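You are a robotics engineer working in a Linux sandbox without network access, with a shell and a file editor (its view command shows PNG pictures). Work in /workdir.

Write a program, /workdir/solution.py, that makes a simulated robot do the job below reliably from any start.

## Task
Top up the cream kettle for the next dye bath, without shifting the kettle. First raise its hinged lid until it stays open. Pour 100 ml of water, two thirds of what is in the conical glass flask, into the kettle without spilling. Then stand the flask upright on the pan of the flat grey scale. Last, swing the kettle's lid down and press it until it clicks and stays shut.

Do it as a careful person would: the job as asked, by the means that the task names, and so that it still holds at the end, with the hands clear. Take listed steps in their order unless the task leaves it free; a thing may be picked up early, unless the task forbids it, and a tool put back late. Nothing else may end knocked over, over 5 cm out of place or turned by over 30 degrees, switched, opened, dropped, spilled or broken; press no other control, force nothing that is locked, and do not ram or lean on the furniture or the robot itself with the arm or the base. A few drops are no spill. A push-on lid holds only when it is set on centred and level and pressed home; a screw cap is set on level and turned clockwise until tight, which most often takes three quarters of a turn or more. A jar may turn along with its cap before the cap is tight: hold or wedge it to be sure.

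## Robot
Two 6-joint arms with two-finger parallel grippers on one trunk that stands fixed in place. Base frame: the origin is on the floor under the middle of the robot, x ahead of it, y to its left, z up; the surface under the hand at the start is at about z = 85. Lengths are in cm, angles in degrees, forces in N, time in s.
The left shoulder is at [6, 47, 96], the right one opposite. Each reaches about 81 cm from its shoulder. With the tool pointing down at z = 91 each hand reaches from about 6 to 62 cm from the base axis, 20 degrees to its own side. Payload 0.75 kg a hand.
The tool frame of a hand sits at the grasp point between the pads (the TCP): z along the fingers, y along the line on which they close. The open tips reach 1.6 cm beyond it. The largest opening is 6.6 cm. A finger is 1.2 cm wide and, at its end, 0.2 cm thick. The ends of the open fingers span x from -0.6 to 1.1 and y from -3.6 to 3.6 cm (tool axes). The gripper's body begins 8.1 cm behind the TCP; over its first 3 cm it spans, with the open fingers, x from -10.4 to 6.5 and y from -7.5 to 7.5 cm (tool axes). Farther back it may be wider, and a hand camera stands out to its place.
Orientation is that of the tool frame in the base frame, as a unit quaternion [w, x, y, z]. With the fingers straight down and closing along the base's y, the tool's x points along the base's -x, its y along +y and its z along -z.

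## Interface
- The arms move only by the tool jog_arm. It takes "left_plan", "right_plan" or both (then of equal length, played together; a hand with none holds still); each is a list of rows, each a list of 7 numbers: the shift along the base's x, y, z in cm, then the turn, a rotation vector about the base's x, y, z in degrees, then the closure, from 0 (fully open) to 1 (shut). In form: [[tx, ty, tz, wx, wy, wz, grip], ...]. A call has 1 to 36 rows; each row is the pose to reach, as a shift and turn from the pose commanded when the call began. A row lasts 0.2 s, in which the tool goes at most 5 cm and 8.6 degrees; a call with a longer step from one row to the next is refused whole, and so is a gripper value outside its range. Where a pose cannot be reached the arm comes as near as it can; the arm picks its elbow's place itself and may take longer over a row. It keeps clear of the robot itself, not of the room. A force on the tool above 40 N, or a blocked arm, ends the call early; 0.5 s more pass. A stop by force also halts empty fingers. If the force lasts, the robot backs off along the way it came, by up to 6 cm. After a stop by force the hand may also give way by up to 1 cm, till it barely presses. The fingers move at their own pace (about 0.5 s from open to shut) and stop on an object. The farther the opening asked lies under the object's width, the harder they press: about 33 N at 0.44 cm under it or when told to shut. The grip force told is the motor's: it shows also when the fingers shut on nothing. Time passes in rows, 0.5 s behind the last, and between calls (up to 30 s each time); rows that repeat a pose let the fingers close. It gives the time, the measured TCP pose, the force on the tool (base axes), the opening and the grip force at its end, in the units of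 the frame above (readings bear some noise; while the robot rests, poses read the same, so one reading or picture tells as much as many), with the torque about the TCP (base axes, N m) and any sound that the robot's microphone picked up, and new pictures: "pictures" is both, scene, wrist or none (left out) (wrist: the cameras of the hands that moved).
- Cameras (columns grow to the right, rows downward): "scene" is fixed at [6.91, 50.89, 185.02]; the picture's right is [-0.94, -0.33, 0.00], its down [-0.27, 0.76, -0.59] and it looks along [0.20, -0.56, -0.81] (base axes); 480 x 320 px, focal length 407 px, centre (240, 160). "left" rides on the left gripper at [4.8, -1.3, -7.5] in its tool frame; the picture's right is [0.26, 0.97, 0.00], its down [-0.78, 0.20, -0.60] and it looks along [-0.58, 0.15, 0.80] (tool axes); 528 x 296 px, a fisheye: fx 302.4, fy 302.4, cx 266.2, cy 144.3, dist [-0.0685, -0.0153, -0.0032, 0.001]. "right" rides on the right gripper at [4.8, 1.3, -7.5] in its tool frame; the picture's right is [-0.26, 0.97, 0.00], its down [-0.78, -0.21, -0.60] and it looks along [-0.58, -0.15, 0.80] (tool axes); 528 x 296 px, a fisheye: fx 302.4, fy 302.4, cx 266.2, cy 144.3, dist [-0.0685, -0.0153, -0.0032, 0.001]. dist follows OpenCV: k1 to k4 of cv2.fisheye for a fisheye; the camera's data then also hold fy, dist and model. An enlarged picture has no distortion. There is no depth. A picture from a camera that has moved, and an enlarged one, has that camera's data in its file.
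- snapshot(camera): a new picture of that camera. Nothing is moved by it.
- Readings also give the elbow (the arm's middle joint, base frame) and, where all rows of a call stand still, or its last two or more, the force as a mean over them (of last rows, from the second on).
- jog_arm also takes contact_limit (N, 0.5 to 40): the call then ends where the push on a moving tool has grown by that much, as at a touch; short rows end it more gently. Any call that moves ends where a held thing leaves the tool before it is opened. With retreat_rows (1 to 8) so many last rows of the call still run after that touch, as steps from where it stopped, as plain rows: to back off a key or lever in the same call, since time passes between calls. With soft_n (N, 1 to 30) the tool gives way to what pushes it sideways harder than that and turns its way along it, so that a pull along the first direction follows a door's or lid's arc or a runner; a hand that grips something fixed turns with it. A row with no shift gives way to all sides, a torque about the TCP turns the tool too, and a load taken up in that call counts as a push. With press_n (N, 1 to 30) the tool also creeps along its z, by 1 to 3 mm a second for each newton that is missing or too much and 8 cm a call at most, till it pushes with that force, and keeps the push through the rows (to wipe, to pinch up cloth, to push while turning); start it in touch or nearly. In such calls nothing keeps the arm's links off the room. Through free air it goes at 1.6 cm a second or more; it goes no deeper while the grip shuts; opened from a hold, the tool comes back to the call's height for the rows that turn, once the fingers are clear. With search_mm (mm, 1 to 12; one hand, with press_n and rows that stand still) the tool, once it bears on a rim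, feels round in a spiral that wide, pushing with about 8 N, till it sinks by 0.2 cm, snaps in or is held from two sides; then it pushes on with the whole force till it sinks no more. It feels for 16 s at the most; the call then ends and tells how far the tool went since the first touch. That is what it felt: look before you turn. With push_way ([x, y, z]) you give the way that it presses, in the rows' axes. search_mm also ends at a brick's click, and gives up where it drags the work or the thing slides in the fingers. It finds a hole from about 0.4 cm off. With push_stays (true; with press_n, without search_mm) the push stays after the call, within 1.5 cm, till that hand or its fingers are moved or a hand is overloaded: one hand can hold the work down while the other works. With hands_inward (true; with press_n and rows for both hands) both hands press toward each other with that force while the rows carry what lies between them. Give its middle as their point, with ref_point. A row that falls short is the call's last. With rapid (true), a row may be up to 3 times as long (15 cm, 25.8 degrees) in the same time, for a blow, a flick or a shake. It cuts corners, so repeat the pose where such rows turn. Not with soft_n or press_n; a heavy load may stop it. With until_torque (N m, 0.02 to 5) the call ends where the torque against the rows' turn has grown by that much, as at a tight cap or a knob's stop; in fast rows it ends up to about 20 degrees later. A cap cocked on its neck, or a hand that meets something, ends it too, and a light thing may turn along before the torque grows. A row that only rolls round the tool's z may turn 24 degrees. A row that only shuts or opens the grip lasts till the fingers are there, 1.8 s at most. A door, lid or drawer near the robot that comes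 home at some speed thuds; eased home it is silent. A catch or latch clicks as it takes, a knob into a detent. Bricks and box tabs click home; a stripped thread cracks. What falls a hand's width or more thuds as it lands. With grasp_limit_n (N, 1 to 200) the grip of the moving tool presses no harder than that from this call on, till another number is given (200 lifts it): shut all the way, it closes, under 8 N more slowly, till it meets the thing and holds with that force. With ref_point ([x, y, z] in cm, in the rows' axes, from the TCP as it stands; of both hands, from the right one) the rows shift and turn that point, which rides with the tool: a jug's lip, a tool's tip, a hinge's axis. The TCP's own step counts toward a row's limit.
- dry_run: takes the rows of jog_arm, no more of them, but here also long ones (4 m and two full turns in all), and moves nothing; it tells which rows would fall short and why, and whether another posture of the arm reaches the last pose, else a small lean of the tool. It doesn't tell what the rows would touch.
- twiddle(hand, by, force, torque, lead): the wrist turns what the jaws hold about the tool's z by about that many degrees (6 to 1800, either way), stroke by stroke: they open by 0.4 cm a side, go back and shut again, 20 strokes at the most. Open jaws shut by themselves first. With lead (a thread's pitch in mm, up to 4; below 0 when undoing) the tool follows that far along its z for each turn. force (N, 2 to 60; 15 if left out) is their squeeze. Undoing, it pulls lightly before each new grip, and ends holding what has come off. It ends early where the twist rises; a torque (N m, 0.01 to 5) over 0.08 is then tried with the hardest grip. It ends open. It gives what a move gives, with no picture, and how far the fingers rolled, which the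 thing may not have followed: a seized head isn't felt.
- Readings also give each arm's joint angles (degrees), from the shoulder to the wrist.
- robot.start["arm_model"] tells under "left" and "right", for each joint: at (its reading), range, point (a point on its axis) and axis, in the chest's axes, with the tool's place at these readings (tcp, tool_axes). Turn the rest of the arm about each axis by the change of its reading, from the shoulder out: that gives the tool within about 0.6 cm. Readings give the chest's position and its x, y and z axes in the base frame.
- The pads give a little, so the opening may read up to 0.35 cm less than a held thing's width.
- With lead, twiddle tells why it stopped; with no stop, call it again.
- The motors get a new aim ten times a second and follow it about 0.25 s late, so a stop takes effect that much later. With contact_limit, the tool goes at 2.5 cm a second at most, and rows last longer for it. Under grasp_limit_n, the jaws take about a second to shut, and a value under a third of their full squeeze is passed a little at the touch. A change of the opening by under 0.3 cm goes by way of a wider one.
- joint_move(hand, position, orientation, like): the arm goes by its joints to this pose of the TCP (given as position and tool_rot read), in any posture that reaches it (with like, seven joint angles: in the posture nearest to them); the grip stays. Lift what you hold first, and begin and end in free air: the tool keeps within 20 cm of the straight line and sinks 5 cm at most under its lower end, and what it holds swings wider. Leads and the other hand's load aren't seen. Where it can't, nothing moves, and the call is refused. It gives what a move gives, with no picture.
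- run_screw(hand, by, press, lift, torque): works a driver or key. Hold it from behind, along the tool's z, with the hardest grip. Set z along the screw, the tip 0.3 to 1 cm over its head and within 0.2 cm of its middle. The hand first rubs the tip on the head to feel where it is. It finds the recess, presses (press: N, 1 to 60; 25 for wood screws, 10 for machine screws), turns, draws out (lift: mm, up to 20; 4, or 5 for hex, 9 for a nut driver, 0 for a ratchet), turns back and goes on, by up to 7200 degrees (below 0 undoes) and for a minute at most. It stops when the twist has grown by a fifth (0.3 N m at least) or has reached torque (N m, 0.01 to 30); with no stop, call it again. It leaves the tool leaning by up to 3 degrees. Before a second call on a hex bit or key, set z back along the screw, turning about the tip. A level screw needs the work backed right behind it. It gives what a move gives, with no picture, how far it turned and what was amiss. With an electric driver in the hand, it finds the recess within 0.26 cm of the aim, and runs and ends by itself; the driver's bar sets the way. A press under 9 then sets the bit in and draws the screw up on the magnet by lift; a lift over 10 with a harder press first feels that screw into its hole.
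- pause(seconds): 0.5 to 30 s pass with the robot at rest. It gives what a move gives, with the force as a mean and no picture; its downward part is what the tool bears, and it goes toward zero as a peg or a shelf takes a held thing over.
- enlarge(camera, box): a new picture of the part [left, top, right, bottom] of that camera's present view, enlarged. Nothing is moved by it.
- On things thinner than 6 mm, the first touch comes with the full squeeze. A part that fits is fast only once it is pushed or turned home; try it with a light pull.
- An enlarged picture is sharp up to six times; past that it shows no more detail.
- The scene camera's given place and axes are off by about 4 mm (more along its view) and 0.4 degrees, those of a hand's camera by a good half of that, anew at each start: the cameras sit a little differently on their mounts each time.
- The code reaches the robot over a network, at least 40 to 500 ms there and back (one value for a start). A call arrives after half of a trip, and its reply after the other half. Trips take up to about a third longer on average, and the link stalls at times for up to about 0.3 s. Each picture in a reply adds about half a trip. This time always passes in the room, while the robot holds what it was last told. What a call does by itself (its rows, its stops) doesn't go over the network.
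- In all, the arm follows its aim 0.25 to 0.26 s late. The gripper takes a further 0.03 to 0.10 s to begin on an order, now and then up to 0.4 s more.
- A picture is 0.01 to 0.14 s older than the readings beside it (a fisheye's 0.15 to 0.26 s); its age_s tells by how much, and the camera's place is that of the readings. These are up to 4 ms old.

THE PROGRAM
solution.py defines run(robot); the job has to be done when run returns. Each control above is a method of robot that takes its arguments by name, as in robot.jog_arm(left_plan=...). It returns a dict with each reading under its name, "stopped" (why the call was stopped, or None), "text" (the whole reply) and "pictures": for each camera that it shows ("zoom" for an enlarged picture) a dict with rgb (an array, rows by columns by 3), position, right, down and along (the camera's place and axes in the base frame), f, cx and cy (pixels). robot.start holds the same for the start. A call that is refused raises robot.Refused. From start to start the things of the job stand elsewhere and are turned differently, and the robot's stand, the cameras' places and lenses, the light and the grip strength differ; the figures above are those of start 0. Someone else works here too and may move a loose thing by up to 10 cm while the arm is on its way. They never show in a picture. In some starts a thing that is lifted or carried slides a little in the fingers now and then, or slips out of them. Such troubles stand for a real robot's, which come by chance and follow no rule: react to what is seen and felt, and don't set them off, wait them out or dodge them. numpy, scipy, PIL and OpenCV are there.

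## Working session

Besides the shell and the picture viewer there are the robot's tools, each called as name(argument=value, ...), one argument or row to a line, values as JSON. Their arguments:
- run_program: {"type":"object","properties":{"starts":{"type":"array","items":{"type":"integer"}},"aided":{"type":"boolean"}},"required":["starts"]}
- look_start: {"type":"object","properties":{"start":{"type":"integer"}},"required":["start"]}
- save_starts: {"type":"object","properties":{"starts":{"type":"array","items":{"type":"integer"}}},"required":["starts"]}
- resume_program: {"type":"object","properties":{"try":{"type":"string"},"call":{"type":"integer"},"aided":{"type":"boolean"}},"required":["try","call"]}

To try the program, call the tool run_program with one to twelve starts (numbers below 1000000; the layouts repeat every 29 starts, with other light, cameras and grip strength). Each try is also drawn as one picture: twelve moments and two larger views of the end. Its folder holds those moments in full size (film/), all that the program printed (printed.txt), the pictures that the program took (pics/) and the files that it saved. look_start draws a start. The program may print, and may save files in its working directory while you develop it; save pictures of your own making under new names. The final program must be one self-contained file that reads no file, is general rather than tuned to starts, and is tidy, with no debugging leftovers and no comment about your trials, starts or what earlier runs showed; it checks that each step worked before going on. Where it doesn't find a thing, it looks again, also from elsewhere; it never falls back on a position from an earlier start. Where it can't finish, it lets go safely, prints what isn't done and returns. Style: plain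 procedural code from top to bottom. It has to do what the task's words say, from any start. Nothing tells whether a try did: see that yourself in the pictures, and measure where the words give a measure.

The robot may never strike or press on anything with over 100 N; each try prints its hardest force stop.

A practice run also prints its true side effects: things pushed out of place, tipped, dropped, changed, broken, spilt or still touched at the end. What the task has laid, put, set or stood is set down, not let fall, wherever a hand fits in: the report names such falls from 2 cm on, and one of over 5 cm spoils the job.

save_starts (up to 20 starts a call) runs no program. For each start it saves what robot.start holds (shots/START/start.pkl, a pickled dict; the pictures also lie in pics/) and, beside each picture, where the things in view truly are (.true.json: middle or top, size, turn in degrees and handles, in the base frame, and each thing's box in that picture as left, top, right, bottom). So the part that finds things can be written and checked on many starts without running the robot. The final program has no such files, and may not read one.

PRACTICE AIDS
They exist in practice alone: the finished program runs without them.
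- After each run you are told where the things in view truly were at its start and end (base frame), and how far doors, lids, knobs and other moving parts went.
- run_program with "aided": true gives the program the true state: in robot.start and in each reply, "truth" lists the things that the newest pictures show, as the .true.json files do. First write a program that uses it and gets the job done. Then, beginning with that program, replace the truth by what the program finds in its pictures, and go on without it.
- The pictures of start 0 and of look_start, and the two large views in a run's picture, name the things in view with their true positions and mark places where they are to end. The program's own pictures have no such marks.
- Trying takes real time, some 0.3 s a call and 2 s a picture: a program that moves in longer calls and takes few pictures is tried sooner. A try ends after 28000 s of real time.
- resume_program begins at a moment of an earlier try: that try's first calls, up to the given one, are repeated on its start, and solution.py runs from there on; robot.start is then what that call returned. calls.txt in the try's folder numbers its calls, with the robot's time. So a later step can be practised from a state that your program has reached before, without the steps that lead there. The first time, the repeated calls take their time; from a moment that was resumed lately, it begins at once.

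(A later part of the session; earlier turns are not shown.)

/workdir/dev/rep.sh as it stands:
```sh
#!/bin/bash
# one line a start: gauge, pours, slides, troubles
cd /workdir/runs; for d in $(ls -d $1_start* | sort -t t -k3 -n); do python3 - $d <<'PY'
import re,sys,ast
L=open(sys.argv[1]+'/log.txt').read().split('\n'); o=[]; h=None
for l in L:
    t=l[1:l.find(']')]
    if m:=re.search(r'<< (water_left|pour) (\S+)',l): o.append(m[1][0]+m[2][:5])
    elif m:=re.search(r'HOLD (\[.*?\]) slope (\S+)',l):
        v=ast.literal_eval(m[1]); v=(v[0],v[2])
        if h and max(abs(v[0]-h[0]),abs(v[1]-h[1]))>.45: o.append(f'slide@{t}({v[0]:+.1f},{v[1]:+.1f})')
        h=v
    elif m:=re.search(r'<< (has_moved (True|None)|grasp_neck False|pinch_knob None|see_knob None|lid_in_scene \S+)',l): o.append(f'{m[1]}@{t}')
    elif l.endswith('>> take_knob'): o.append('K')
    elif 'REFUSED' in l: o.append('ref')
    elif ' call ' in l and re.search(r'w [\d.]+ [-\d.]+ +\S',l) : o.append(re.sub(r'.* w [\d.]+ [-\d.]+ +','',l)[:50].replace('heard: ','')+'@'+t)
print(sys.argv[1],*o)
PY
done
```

run_program(
  starts=[112,113,114,115,116,117,118,119,120,121,122,123],
  aided=true,
)

```text
start 112: the program ran to its end; ended at 263 s after 213 calls; force stops 0; side effects: none; picture: runs/040_start112/film.png
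truly, at the start (base frame, cm): kettle lid middle [36.8, 13.7, 104.9], turned to -0.0 degrees (shut 0.0, open 82.0); conical flask middle [38.3, -30.5, 92.2], turned -25.0 degrees; kettle middle [39.6, 13.5, 94.8], turned -3.0 degrees; yarn scale pan top [50.8, -15.0, 86.8], turned -90.0 degrees; wad of wool waste middle [34.5, -50.5, 85.7], turned 10.0 degrees; wad of wool waste middle [40.0, -53.5, 85.7], turned -40.0 degrees; wad of wool waste middle [46.0, -51.5, 85.7], turned -90.0 degrees; yarn scale tare button middle [40.4, -20.5, 86.9], slid to -0.0 (shut 0.0, open 0.2); empty paper tube middle [55.0, -64.0, 86.4], turned 90.0 degrees; lint roller middle [65.2, -34.9, 87.6], turned 0.0 degrees
truly, at the end (base frame, cm): kettle lid middle [36.9, 13.7, 104.9], turned to -0.0 degrees (shut 0.0, open 82.0); conical flask middle [51.3, -14.9, 94.0], turned -16.0 degrees; kettle middle [39.6, 13.5, 94.8], turned -3.0 degrees; yarn scale pan top [50.8, -15.0, 86.8], turned -90.0 degrees; wad of wool waste middle [34.5, -50.5, 85.7], turned 10.0 degrees; wad of wool waste middle [40.0, -53.5, 85.7], turned -40.0 degrees; wad of wool waste middle [46.0, -51.5, 85.7], turned -90.0 degrees
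truly, parts that move: kettle lid turns from 0 (shut) to 82 (open) degrees: -0 at the start, -0 to 81.8 on the way, -0 at the end; yarn scale tare button slides from 0 (shut) to 2 (open) mm: -0 at the start, -0 to -0 on the way, -0 at the end; kettle switch turns from 0 (shut) to 14 (open) degrees: -0 at the start, -0 to -0 on the way, 0 at the end; lint roller drum turns from 0 (shut) to 360 (open) degrees: -0 at the start, -0 to -0 on the way, -0 at the end; stapler arm turns from 0 (shut) to 9 (open) degrees: -0 at the start, -0 to -0 on the way, -0 at the end
Done: about 96 ml poured, the flask on the scale, the lid shut.

start 113: the program ran to its end; ended at 189 s after 159 calls; force stops 0; side effects: none; picture: runs/040_start113/film.png
truly, at the start (base frame, cm): kettle lid middle [32.1, 6.1, 104.9], turned to -0.0 degrees (shut 0.0, open 82.0); conical flask middle [30.4, -40.6, 92.2], turned -147.0 degrees; kettle middle [33.0, 8.8, 94.8], turned 71.0 degrees; yarn scale pan top [45.8, -15.0, 86.8], turned -90.0 degrees; wad of wool waste middle [29.5, -50.5, 85.7], turned 10.0 degrees; wad of wool waste middle [35.0, -53.5, 85.7], turned -40.0 degrees; wad of wool waste middle [41.0, -51.5, 85.7], turned -90.0 degrees; empty paper tube middle [50.0, -64.0, 86.4], turned 90.0 degrees; yarn scale tare button middle [35.4, -20.5, 86.9], slid to -0.0 (shut 0.0, open 0.2); lint roller middle [60.2, -34.9, 87.6], turned 0.0 degrees; threaded madder yarn cop middle [70.0, -59.0, 101.8], turned -90.0 degrees; rust yarn cop middle [53.5, 72.5, 87.6], turned 83.0 degrees
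truly, at the end (base frame, cm): kettle lid middle [32.1, 6.1, 104.9], turned to -0.0 degrees (shut 0.0, open 82.0); conical flask middle [45.5, -14.9, 94.0], turned -99.0 degrees; kettle middle [33.0, 8.8, 94.8], turned 71.0 degrees; yarn scale pan top [45.8, -15.0, 86.8], turned -90.0 degrees; wad of wool waste middle [35.0, -53.5, 85.7], turned -40.0 degrees; wad of wool waste middle [29.5, -50.5, 85.7], turned 10.0 degrees; wad of wool waste middle [41.0, -51.5, 85.7], turned -90.0 degrees; threaded madder yarn cop middle [70.0, -59.0, 101.8], turned -90.0 degrees; lint roller middle [60.2, -34.9, 87.6], turned 0.0 degrees; empty paper tube middle [50.0, -64.0, 86.4], turned 90.0 degrees
truly, parts that move: kettle lid turns from 0 (shut) to 82 (open) degrees: -0 at the start, -0 to 82 on the way, -0 at the end; yarn scale tare button slides from 0 (shut) to 2 (open) mm: -0 at the start, -0 to -0 on the way, -0 at the end; kettle switch turns from 0 (shut) to 14 (open) degrees: -0 at the start, -0 to -0 on the way, 0 at the end; left bench drawer slides from 0 (shut) to 330 (open) mm: 0 at the start, 0 to 0 on the way, 0 at the end; lint roller drum turns from 0 (shut) to 360 (open) degrees: -0 at the start, -0 to -0 on the way, -0 at the end; stapler arm turns from 0 (shut) to 9 (open) degrees: -0 at the start, -0 to -0 on the way, -0 at the end
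Done: about 97 ml poured, the flask on the scale, the lid shut.

start 114: the program ran to its end; ended at 266 s after 158 calls; force stops 0; side effects: none; picture: runs/040_start114/film.png
truly, at the start (base frame, cm): kettle lid middle [38.6, 12.6, 104.9], turned to -0.0 degrees (shut 0.0, open 82.0); conical flask middle [36.2, -27.1, 92.2], turned -28.0 degrees; kettle middle [41.0, 13.9, 94.8], turned 29.0 degrees; yarn scale pan top [50.8, -10.0, 86.8], turned -90.0 degrees; wad of wool waste middle [34.5, -45.5, 85.7], turned 10.0 degrees; wad of wool waste middle [40.0, -48.5, 85.7], turned -40.0 degrees; wad of wool waste middle [46.0, -46.5, 85.7], turned -90.0 degrees; empty paper tube middle [55.0, -59.0, 86.4], turned 90.0 degrees; lint roller middle [65.2, -29.9, 87.6], turned 0.0 degrees
truly, at the end (base frame, cm): kettle lid middle [38.6, 12.6, 104.9], turned to -0.0 degrees (shut 0.0, open 82.0); conical flask middle [50.9, -10.0, 94.0], turned -4.0 degrees; kettle middle [41.0, 13.9, 94.8], turned 29.0 degrees; yarn scale pan top [50.8, -10.0, 86.8], turned -90.0 degrees; wad of wool waste middle [34.5, -45.5, 85.7], turned 10.0 degrees; wad of wool waste middle [40.0, -48.5, 85.7], turned -40.0 degrees; wad of wool waste middle [46.0, -46.5, 85.7], turned -90.0 degrees; empty paper tube middle [55.0, -59.0, 86.4], turned 90.0 degrees
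truly, parts that move: kettle lid turns from 0 (shut) to 82 (open) degrees: -0 at the start, -0 to 82 on the way, -0 at the end; yarn scale tare button slides from 0 (shut) to 2 (open) mm: -0 at the start, -0 to -0 on the way, -0 at the end; kettle switch turns from 0 (shut) to 14 (open) degrees: -0 at the start, -0 to -0 on the way, 0 at the end; lint roller drum turns from 0 (shut) to 360 (open) degrees: -0 at the start, -0 to -0 on the way, -0 at the end; stapler arm turns from 0 (shut) to 9 (open) degrees: -0 at the start, -0 to -0 on the way, -0 at the end; reel crank turns from 0 (shut) to 360 (open) degrees: 0 at the start, 0 to 0 on the way, 0 at the end
Done: about 96 ml poured, the flask on the scale, the lid shut.

start 115: the program ran to its end; ended at 243 s after 181 calls; force stops 0; side effects: none; picture: runs/040_start115/film.png
truly, at the start (base frame, cm): kettle lid middle [34.1, 10.7, 104.9], turned to -0.0 degrees (shut 0.0, open 82.0); conical flask middle [37.6, -39.9, 92.2], turned 170.0 degrees; kettle middle [36.7, 11.7, 94.8], turned 22.0 degrees; yarn scale pan top [45.8, -15.0, 86.8], turned -90.0 degrees; wad of wool waste middle [29.5, -50.5, 85.7], turned 10.0 degrees; wad of wool waste middle [35.0, -53.5, 85.7], turned -40.0 degrees; wad of wool waste middle [41.0, -51.5, 85.7], turned -90.0 degrees; empty paper tube middle [50.0, -64.0, 86.4], turned 90.0 degrees; yarn scale tare button middle [35.4, -20.5, 86.9], slid to -0.0 (shut 0.0, open 0.2); lint roller middle [60.2, -34.9, 87.6], turned 0.0 degrees; threaded madder yarn cop middle [70.0, -59.0, 101.8], turned -90.0 degrees; rust yarn cop middle [53.5, 72.5, 87.6], turned 83.0 degrees
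truly, at the end (base frame, cm): kettle lid middle [34.1, 10.7, 104.9], turned to -0.0 degrees (shut 0.0, open 82.0); conical flask middle [45.8, -15.0, 94.0], turned -172.0 degrees; kettle middle [36.7, 11.7, 94.8], turned 22.0 degrees; yarn scale pan top [45.8, -15.0, 86.8], turned -90.0 degrees; wad of wool waste middle [35.0, -53.5, 85.7], turned -40.0 degrees; wad of wool waste middle [29.5, -50.5, 85.7], turned 10.0 degrees; wad of wool waste middle [41.0, -51.5, 85.7], turned -90.0 degrees; threaded madder yarn cop middle [70.0, -59.0, 101.8], turned -90.0 degrees; lint roller middle [60.2, -34.9, 87.6], turned 0.0 degrees; empty paper tube middle [50.0, -64.0, 86.4], turned 90.0 degrees
truly, parts that move: kettle lid turns from 0 (shut) to 82 (open) degrees: -0 at the start, -0 to 81.9 on the way, -0 at the end; yarn scale tare button slides from 0 (shut) to 2 (open) mm: -0 at the start, -0 to -0 on the way, -0 at the end; kettle switch turns from 0 (shut) to 14 (open) degrees: -0 at the start, -0 to -0 on the way, 0 at the end; lint roller drum turns from 0 (shut) to 360 (open) degrees: -0 at the start, -0 to -0 on the way, -0 at the end; stapler arm turns from 0 (shut) to 9 (open) degrees: -0 at the start, -0 to -0 on the way, -0 at the end
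Done: about 99 ml poured, the flask on the scale, the lid shut.

start 116: the program ran to its end; ended at 248 s after 210 calls; force stops 0; side effects: none; picture: runs/040_start116/film.png
truly, at the start (base frame, cm): kettle lid middle [38.3, 14.6, 104.9], turned to -0.0 degrees (shut 0.0, open 82.0); conical flask middle [32.4, -34.5, 92.2], turned 39.0 degrees; kettle middle [35.8, 15.9, 94.8], turned 154.0 degrees; yarn scale pan top [45.8, -10.0, 86.8], turned -90.0 degrees; wad of wool waste middle [29.5, -45.5, 85.7], turned 10.0 degrees; wad of wool waste middle [35.0, -48.5, 85.7], turned -40.0 degrees; wad of wool waste middle [41.0, -46.5, 85.7], turned -90.0 degrees; kettle switch middle [37.9, 25.6, 87.2], turned to -0.0 degrees (shut 0.0, open 14.0); empty paper tube middle [50.0, -59.0, 86.4], turned 90.0 degrees; lint roller middle [60.2, -29.9, 87.6], turned 0.0 degrees; yarn scale tare button middle [35.4, -15.5, 86.9], slid to -0.0 (shut 0.0, open 0.2); threaded madder yarn cop middle [70.0, -54.0, 101.8], turned -90.0 degrees
truly, at the end (base frame, cm): kettle lid middle [38.2, 14.6, 104.9], turned to -0.0 degrees (shut 0.0, open 82.0); conical flask middle [46.2, -9.9, 94.0], turned 106.0 degrees; kettle middle [35.7, 15.9, 94.8], turned 154.0 degrees; yarn scale pan top [45.8, -10.0, 86.8], turned -90.0 degrees; wad of wool waste middle [35.0, -48.5, 85.7], turned -40.0 degrees; wad of wool waste middle [41.0, -46.5, 85.7], turned -90.0 degrees; wad of wool waste middle [29.5, -45.5, 85.7], turned 10.0 degrees; empty paper tube middle [50.0, -59.0, 86.4], turned 90.0 degrees; threaded madder yarn cop middle [70.0, -54.0, 101.8], turned -90.0 degrees; kettle switch middle [37.9, 25.7, 87.2], turned to 0.0 degrees (shut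 0.0, open 14.0)
truly, parts that move: kettle lid turns from 0 (shut) to 82 (open) degrees: -0 at the start, -0 to 81.8 on the way, -0 at the end; kettle switch turns from 0 (shut) to 14 (open) degrees: -0 at the start, -0 to -0 on the way, 0 at the end; yarn scale tare button slides from 0 (shut) to 2 (open) mm: -0 at the start, -0 to -0 on the way, -0 at the end; lint roller drum turns from 0 (shut) to 360 (open) degrees: -0 at the start, -0 to -0 on the way, -0 at the end; stapler arm turns from 0 (shut) to 9 (open) degrees: -0 at the start, -0 to -0 on the way, -0 at the end
Done: about 102 ml poured, the flask on the scale, the lid shut.

start 117: the program ran to its end; ended at 220 s after 187 calls; force stops 0; side effects: flask was dropped, not set down; picture: runs/040_start117/film.png
truly, at the start (base frame, cm): kettle lid middle [34.9, 8.8, 104.9], turned to -0.0 degrees (shut 0.0, open 82.0); conical flask middle [32.0, -39.9, 92.2], turned 145.0 degrees; kettle middle [37.7, 8.4, 94.8], turned -7.0 degrees; yarn scale pan top [45.8, -20.0, 86.8], turned -90.0 degrees; wad of wool waste middle [29.5, -55.5, 85.7], turned 10.0 degrees; wad of wool waste middle [35.0, -58.5, 85.7], turned -40.0 degrees; wad of wool waste middle [41.0, -56.5, 85.7], turned -90.0 degrees; yarn scale tare button middle [35.4, -25.5, 86.9], slid to -0.0 (shut 0.0, open 0.2); lint roller middle [60.2, -39.9, 87.6], turned 0.0 degrees; rust yarn cop middle [53.5, 67.5, 87.6], turned 83.0 degrees; empty paper tube middle [50.0, -69.0, 86.4], turned 90.0 degrees; yarn scale middle [44.0, -20.0, 85.9], turned -90.0 degrees
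truly, at the end (base frame, cm): kettle lid middle [39.9, 8.2, 110.6], turned to 81.8 degrees (shut 0.0, open 82.0); conical flask middle [45.3, -21.0, 94.0], turned 142.0 degrees; kettle middle [37.7, 8.4, 94.8], turned -7.0 degrees; yarn scale pan top [45.8, -20.0, 86.8], turned -90.0 degrees; wad of wool waste middle [29.5, -55.5, 85.7], turned 10.0 degrees; wad of wool waste middle [41.0, -56.5, 85.7], turned -90.0 degrees; wad of wool waste middle [35.0, -58.5, 85.7], turned -40.0 degrees; lint roller middle [60.2, -39.9, 87.6], turned 0.0 degrees; yarn scale tare button middle [35.4, -25.5, 86.9], slid to -0.0 (shut 0.0, open 0.2); threaded madder yarn cop middle [70.0, -64.0, 101.8], turned -90.0 degrees
truly, parts that move: kettle lid turns from 0 (shut) to 82 (open) degrees: -0 at the start, -0 to 82 on the way, 81.8 at the end; yarn scale tare button slides from 0 (shut) to 2 (open) mm: -0 at the start, -0 to -0 on the way, -0 at the end; kettle switch turns from 0 (shut) to 14 (open) degrees: -0 at the start, -0 to -0 on the way, 0 at the end; lint roller drum turns from 0 (shut) to 360 (open) degrees: -0 at the start, -0 to -0 on the way, -0 at the end; stapler arm turns from 0 (shut) to 9 (open) degrees: -0 at the start, -0 to -0 on the way, -0 at the end
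The flask has slipped out of the fingers.
Stopped: there is no way to take the flask and tip it over the kettle. Not done: standing the flask on the scale, shutting the lid.

start 118: the program ran to its end; ended at 248 s after 184 calls; force stops 0; side effects: none; picture: runs/040_start118/film.png
truly, at the start (base frame, cm): kettle lid middle [47.5, 14.4, 104.9], turned to -0.0 degrees (shut 0.0, open 82.0); conical flask middle [36.8, -32.0, 92.2], turned 67.0 degrees; kettle middle [48.6, 11.8, 94.8], turned -65.0 degrees; yarn scale pan top [50.8, -15.0, 86.8], turned -90.0 degrees; wad of wool waste middle [34.5, -50.5, 85.7], turned 10.0 degrees; wad of wool waste middle [40.0, -53.5, 85.7], turned -40.0 degrees; wad of wool waste middle [46.0, -51.5, 85.7], turned -90.0 degrees; yarn scale tare button middle [40.4, -20.5, 86.9], slid to -0.0 (shut 0.0, open 0.2); empty paper tube middle [55.0, -64.0, 86.4], turned 90.0 degrees; lint roller middle [65.2, -34.9, 87.6], turned 0.0 degrees
truly, at the end (base frame, cm): kettle lid middle [47.4, 14.6, 104.9], turned to -0.0 degrees (shut 0.0, open 82.0); conical flask middle [51.2, -15.0, 94.0], turned 66.0 degrees; kettle middle [48.5, 12.0, 94.8], turned -66.0 degrees; yarn scale pan top [50.8, -15.0, 86.8], turned -90.0 degrees; wad of wool waste middle [34.5, -50.5, 85.7], turned 10.0 degrees; wad of wool waste middle [40.0, -53.5, 85.7], turned -40.0 degrees; wad of wool waste middle [46.0, -51.5, 85.7], turned -90.0 degrees
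truly, parts that move: kettle lid turns from 0 (shut) to 82 (open) degrees: -0 at the start, -0 to 82 on the way, -0 at the end; yarn scale tare button slides from 0 (shut) to 2 (open) mm: -0 at the start, -0 to -0 on the way, -0 at the end; kettle switch turns from 0 (shut) to 14 (open) degrees: -0 at the start, -0 to -0 on the way, 0 at the end; lint roller drum turns from 0 (shut) to 360 (open) degrees: -0 at the start, -0 to -0 on the way, -0 at the end; stapler arm turns from 0 (shut) to 9 (open) degrees: -0 at the start, -0 to -0 on the way, -0 at the end
Done: about 98 ml poured, the flask on the scale, the lid shut.

start 119: the program ran to its end; ended at 233 s after 164 calls; force stops 0; side effects: none; picture: runs/040_start119/film.png
truly, at the start (base frame, cm): kettle lid middle [38.0, 11.5, 104.9], turned to -0.0 degrees (shut 0.0, open 82.0); conical flask middle [28.9, -35.0, 92.2], turned 40.0 degrees; kettle middle [38.9, 14.2, 94.8], turned 72.0 degrees; yarn scale pan top [45.8, -15.0, 86.8], turned -90.0 degrees; wad of wool waste middle [29.5, -50.5, 85.7], turned 10.0 degrees; wad of wool waste middle [35.0, -53.5, 85.7], turned -40.0 degrees; wad of wool waste middle [41.0, -51.5, 85.7], turned -90.0 degrees; empty paper tube middle [50.0, -64.0, 86.4], turned 90.0 degrees; yarn scale tare button middle [35.4, -20.5, 86.9], slid to -0.0 (shut 0.0, open 0.2); lint roller middle [60.2, -34.9, 87.6], turned 0.0 degrees; threaded madder yarn cop middle [70.0, -59.0, 101.8], turned -90.0 degrees; rust yarn cop middle [53.5, 72.5, 87.6], turned 83.0 degrees
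truly, at the end (base frame, cm): kettle lid middle [38.1, 12.0, 104.9], turned to -0.0 degrees (shut 0.0, open 82.0); conical flask middle [45.7, -14.6, 94.0], turned 79.0 degrees; kettle middle [39.0, 14.7, 94.8], turned 72.0 degrees; yarn scale pan top [45.8, -15.0, 86.8], turned -90.0 degrees; wad of wool waste middle [35.0, -53.5, 85.7], turned -40.0 degrees; wad of wool waste middle [29.5, -50.5, 85.7], turned 10.0 degrees; wad of wool waste middle [41.0, -51.5, 85.7], turned -90.0 degrees; threaded madder yarn cop middle [70.0, -59.0, 101.8], turned -90.0 degrees; lint roller middle [60.2, -34.9, 87.6], turned 0.0 degrees; empty paper tube middle [50.0, -64.0, 86.4], turned 90.0 degrees
truly, parts that move: kettle lid turns from 0 (shut) to 82 (open) degrees: -0 at the start, -0 to 82 on the way, -0 at the end; yarn scale tare button slides from 0 (shut) to 2 (open) mm: -0 at the start, -0 to -0 on the way, -0 at the end; kettle switch turns from 0 (shut) to 14 (open) degrees: -0 at the start, -0 to -0 on the way, 0 at the end; lint roller drum turns from 0 (shut) to 360 (open) degrees: -0 at the start, -0 to -0 on the way, -0 at the end; left bench drawer slides from 0 (shut) to 330 (open) mm: 0 at the start, 0 to 0 on the way, 0 at the end; stapler arm turns from 0 (shut) to 9 (open) degrees: -0 at the start, -0 to -0 on the way, -0 at the end
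Done: about 96 ml poured, the flask on the scale, the lid shut.

start 120: the program ran to its end; ended at 79 s after 85 calls; force stops 0; side effects: none; picture: runs/040_start120/film.png
truly, at the start (base frame, cm): kettle lid middle [30.3, 2.6, 104.9], turned to -0.0 degrees (shut 0.0, open 82.0); conical flask middle [40.2, -38.2, 92.2], turned 59.0 degrees; kettle middle [33.1, 2.6, 94.8], turned -1.0 degrees; yarn scale pan top [45.8, -20.0, 86.8], turned -90.0 degrees; wad of wool waste middle [29.5, -55.5, 85.7], turned 10.0 degrees; wad of wool waste middle [35.0, -58.5, 85.7], turned -40.0 degrees; wad of wool waste middle [41.0, -56.5, 85.7], turned -90.0 degrees; yarn scale tare button middle [35.4, -25.5, 86.9], slid to -0.0 (shut 0.0, open 0.2); lint roller middle [60.2, -39.9, 87.6], turned 0.0 degrees; empty paper tube middle [50.0, -69.0, 86.4], turned 90.0 degrees; rust yarn cop middle [53.5, 67.5, 87.6], turned 83.0 degrees; yarn scale middle [44.0, -20.0, 85.9], turned -90.0 degrees
truly, at the end (base frame, cm): kettle lid middle [35.3, 2.6, 110.6], turned to 82.0 degrees (shut 0.0, open 82.0); conical flask middle [40.2, -38.2, 92.2], turned 59.0 degrees; kettle middle [33.1, 2.6, 94.8], turned -1.0 degrees; yarn scale pan top [45.8, -20.0, 86.8], turned -90.0 degrees; wad of wool waste middle [29.5, -55.5, 85.7], turned 10.0 degrees; wad of wool waste middle [41.0, -56.5, 85.7], turned -90.0 degrees; wad of wool waste middle [35.0, -58.5, 85.7], turned -40.0 degrees; lint roller middle [60.2, -39.9, 87.6], turned 0.0 degrees; yarn scale tare button middle [35.4, -25.5, 86.9], slid to -0.0 (shut 0.0, open 0.2); threaded madder yarn cop middle [70.0, -64.0, 101.8], turned -90.0 degrees
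truly, parts that move: kettle lid turns from 0 (shut) to 82 (open) degrees: -0 at the start, -0 to 82 on the way, 82 at the end; yarn scale tare button slides from 0 (shut) to 2 (open) mm: -0 at the start, -0 to -0 on the way, -0 at the end; kettle switch turns from 0 (shut) to 14 (open) degrees: -0 at the start, -0 to -0 on the way, 0 at the end; lint roller drum turns from 0 (shut) to 360 (open) degrees: -0 at the start, -0 to -0 on the way, -0 at the end
Stopped: the right hand cannot look at the flask. Not done: pouring 100 ml, standing the flask on the scale, shutting the lid.

start 121: the program ran to its end; ended at 260 s after 194 calls; force stops 0; side effects: none; picture: runs/040_start121/film.png
truly, at the start (base frame, cm): kettle lid middle [30.5, 10.0, 104.9], turned to -0.0 degrees (shut 0.0, open 82.0); conical flask middle [30.2, -36.6, 92.2], turned 86.0 degrees; kettle middle [33.3, 10.4, 94.8], turned 10.0 degrees; yarn scale pan top [45.8, -15.0, 86.8], turned -90.0 degrees; wad of wool waste middle [29.5, -50.5, 85.7], turned 10.0 degrees; wad of wool waste middle [35.0, -53.5, 85.7], turned -40.0 degrees; wad of wool waste middle [41.0, -51.5, 85.7], turned -90.0 degrees; empty paper tube middle [50.0, -64.0, 86.4], turned 90.0 degrees; yarn scale tare button middle [35.4, -20.5, 86.9], slid to -0.0 (shut 0.0, open 0.2); lint roller middle [60.2, -34.9, 87.6], turned 0.0 degrees; rust yarn cop middle [53.5, 72.5, 87.6], turned 83.0 degrees; threaded madder yarn cop middle [70.0, -59.0, 101.8], turned -90.0 degrees
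truly, at the end (base frame, cm): kettle lid middle [30.6, 10.1, 104.9], turned to -0.0 degrees (shut 0.0, open 82.0); conical flask middle [45.9, -14.7, 94.0], turned 83.0 degrees; kettle middle [33.3, 10.5, 94.8], turned 10.0 degrees; yarn scale pan top [45.8, -15.0, 86.8], turned -90.0 degrees; wad of wool waste middle [29.5, -50.5, 85.7], turned 10.0 degrees; wad of wool waste middle [35.0, -53.5, 85.7], turned -40.0 degrees; wad of wool waste middle [41.0, -51.5, 85.7], turned -90.0 degrees; threaded madder yarn cop middle [70.0, -59.0, 101.8], turned -90.0 degrees; lint roller middle [60.2, -34.9, 87.6], turned 0.0 degrees; empty paper tube middle [50.0, -64.0, 86.4], turned 90.0 degrees
truly, parts that move: kettle lid turns from 0 (shut) to 82 (open) degrees: -0 at the start, -0 to 82 on the way, -0 at the end; yarn scale tare button slides from 0 (shut) to 2 (open) mm: -0 at the start, -0 to -0 on the way, -0 at the end; kettle switch turns from 0 (shut) to 14 (open) degrees: -0 at the start, -0 to -0 on the way, 0 at the end; lint roller drum turns from 0 (shut) to 360 (open) degrees: -0 at the start, -0 to -0 on the way, -0 at the end; stapler arm turns from 0 (shut) to 9 (open) degrees: -0 at the start, -0 to -0 on the way, -0 at the end
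Done: about 100 ml poured, the flask on the scale, the lid shut.

start 122: the program ran to its end; ended at 270 s after 168 calls; force stops 0; side effects: none; picture: runs/040_start122/film.png
truly, at the start (base frame, cm): kettle lid middle [32.3, 5.7, 104.9], turned to -0.0 degrees (shut 0.0, open 82.0); conical flask middle [25.8, -25.2, 92.2], turned 74.0 degrees; kettle middle [35.1, 6.0, 94.8], turned 8.0 degrees; yarn scale pan top [45.8, -15.0, 86.8], turned -90.0 degrees; wad of wool waste middle [29.5, -50.5, 85.7], turned 10.0 degrees; wad of wool waste middle [35.0, -53.5, 85.7], turned -40.0 degrees; wad of wool waste middle [41.0, -51.5, 85.7], turned -90.0 degrees; empty paper tube middle [50.0, -64.0, 86.4], turned 90.0 degrees; yarn scale tare button middle [35.4, -20.5, 86.9], slid to -0.0 (shut 0.0, open 0.2); lint roller middle [60.2, -34.9, 87.6], turned 0.0 degrees; threaded madder yarn cop middle [70.0, -59.0, 101.8], turned -90.0 degrees; rust yarn cop middle [53.5, 72.5, 87.6], turned 83.0 degrees
truly, at the end (base frame, cm): kettle lid middle [32.3, 5.7, 104.9], turned to -0.0 degrees (shut 0.0, open 82.0); conical flask middle [46.1, -15.0, 94.0], turned 63.0 degrees; kettle middle [35.1, 6.0, 94.8], turned 8.0 degrees; yarn scale pan top [45.8, -15.0, 86.8], turned -90.0 degrees; wad of wool waste middle [29.5, -50.5, 85.7], turned 10.0 degrees; wad of wool waste middle [35.0, -53.5, 85.7], turned -40.0 degrees; wad of wool waste middle [41.0, -51.5, 85.7], turned -90.0 degrees; threaded madder yarn cop middle [70.0, -59.0, 101.8], turned -90.0 degrees; empty paper tube middle [50.0, -64.0, 86.4], turned 90.0 degrees; lint roller middle [60.2, -34.9, 87.6], turned 0.0 degrees
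truly, parts that move: kettle lid turns from 0 (shut) to 82 (open) degrees: -0 at the start, -0 to 82 on the way, -0 at the end; yarn scale tare button slides from 0 (shut) to 2 (open) mm: -0 at the start, -0 to -0 on the way, -0 at the end; kettle switch turns from 0 (shut) to 14 (open) degrees: -0 at the start, -0 to -0 on the way, 0 at the end; lint roller drum turns from 0 (shut) to 360 (open) degrees: -0 at the start, -0 to -0 on the way, -0 at the end; stapler arm turns from 0 (shut) to 9 (open) degrees: -0 at the start, -0 to -0 on the way, -0 at the end
Done: about 109 ml poured, the flask on the scale, the lid shut.

start 123: the program ran to its end; ended at 284 s after 194 calls; force stops 0; side effects: none; picture: runs/040_start123/film.png
truly, at the start (base frame, cm): kettle lid middle [39.4, 10.2, 104.9], turned to -0.0 degrees (shut 0.0, open 82.0); conical flask middle [37.9, -32.5, 92.2], turned 75.0 degrees; kettle middle [40.3, 12.9, 94.8], turned 72.0 degrees; yarn scale pan top [45.8, -10.0, 86.8], turned -90.0 degrees; wad of wool waste middle [29.5, -45.5, 85.7], turned 10.0 degrees; wad of wool waste middle [35.0, -48.5, 85.7], turned -40.0 degrees; wad of wool waste middle [41.0, -46.5, 85.7], turned -90.0 degrees; empty paper tube middle [50.0, -59.0, 86.4], turned 90.0 degrees; lint roller middle [60.2, -29.9, 87.6], turned 0.0 degrees; threaded madder yarn cop middle [70.0, -54.0, 101.8], turned -90.0 degrees; yarn scale tare button middle [35.4, -15.5, 86.9], slid to -0.0 (shut 0.0, open 0.2)
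truly, at the end (base frame, cm): kettle lid middle [39.3, 10.3, 104.9], turned to -0.0 degrees (shut 0.0, open 82.0); conical flask middle [45.7, -10.1, 94.0], turned 107.0 degrees; kettle middle [40.3, 12.9, 94.8], turned 72.0 degrees; yarn scale pan top [45.8, -10.0, 86.8], turned -90.0 degrees; wad of wool waste middle [35.0, -48.5, 85.7], turned -40.0 degrees; wad of wool waste middle [41.0, -46.5, 85.7], turned -90.0 degrees; wad of wool waste middle [29.5, -45.5, 85.7], turned 10.0 degrees; threaded madder yarn cop middle [70.0, -54.0, 101.8], turned -90.0 degrees; empty paper tube middle [50.0, -59.0, 86.4], turned 90.0 degrees; lint roller middle [60.2, -29.9, 87.6], turned 0.0 degrees
truly, parts that move: kettle lid turns from 0 (shut) to 82 (open) degrees: -0 at the start, -0 to 81.9 on the way, -0 at the end; yarn scale tare button slides from 0 (shut) to 2 (open) mm: -0 at the start, -0 to -0 on the way, -0 at the end; kettle switch turns from 0 (shut) to 14 (open) degrees: -0 at the start, -0 to -0 on the way, 0 at the end; lint roller drum turns from 0 (shut) to 360 (open) degrees: -0 at the start, -0 to -0 on the way, -0 at the end; stapler arm turns from 0 (shut) to 9 (open) degrees: -0 at the start, -0 to -0 on the way, -0 at the end; reel crank turns from 0 (shut) to 360 (open) degrees: 0 at the start, 0 to 0 on the way, 0 at the end
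Done: about 102 ml poured, the flask on the scale, the lid shut.
```

```bash
cd /workdir; ls; ls runs | tail -20; wc -l src/*.py; dev/rep.sh 040
```

```text
dev
pics
runs
shots
solution.py
src
src_bak_025
src_bak_027
src_bak_033
start0
tab.py
035_start110
035_start111
036_start100
037_start100
038_start100
039_start100
039_start27
039_start74
040_start112
040_start113
040_start114
040_start115
040_start116
040_start117
040_start118
040_start119
040_start120
040_start121
040_start122
040_start123
  291 src/p1.py
  211 src/p2.py
  352 src/p3.py
  172 src/p4.py
  152 src/p5.py
  308 src/p6.py
   46 src/p7.py
 1532 total
040_start112 K has_moved True@6.3 ref slide@113.4(-0.5,-0.6) p92.24 w69.16 slide@153.7(-0.6,+0.0) slide@161.4(-0.9,-0.5) p94.39 w54.0 K ref click@255.2
040_start113 K ref p92.39 w52.96 K click@178.7
040_start114 K ref p92.1 w53.52 K ref click@254.8
040_start115 K ref p92.04 w59.22 p93.5 w50.69 K ref click@233.6
040_start116 K ref p91.87 w57.59 p92.9 w48.31 K click@239.9
040_start117 K ref slide@102.2(-0.3,-0.9) slide@106.5(-0.7,+0.1) p92.03 w59.48 p93.38 w53.01
040_start118 K p91.7 w56.31 p92.53 w51.6 K has_moved True@216.1 click@233.9
040_start119 K ref p92.24 w54.1 K click@220.7
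040_start120 K ref has_moved True@73.8
040_start121 K ref p92.04 w58.59 p93.03 w50.14 K ref click@251.4
040_start122 K ref p92.25 w40.69 K ref click@260.1
040_start123 K ref p92.14 w58.13 p93.42 w48.19 K click@272.4
```

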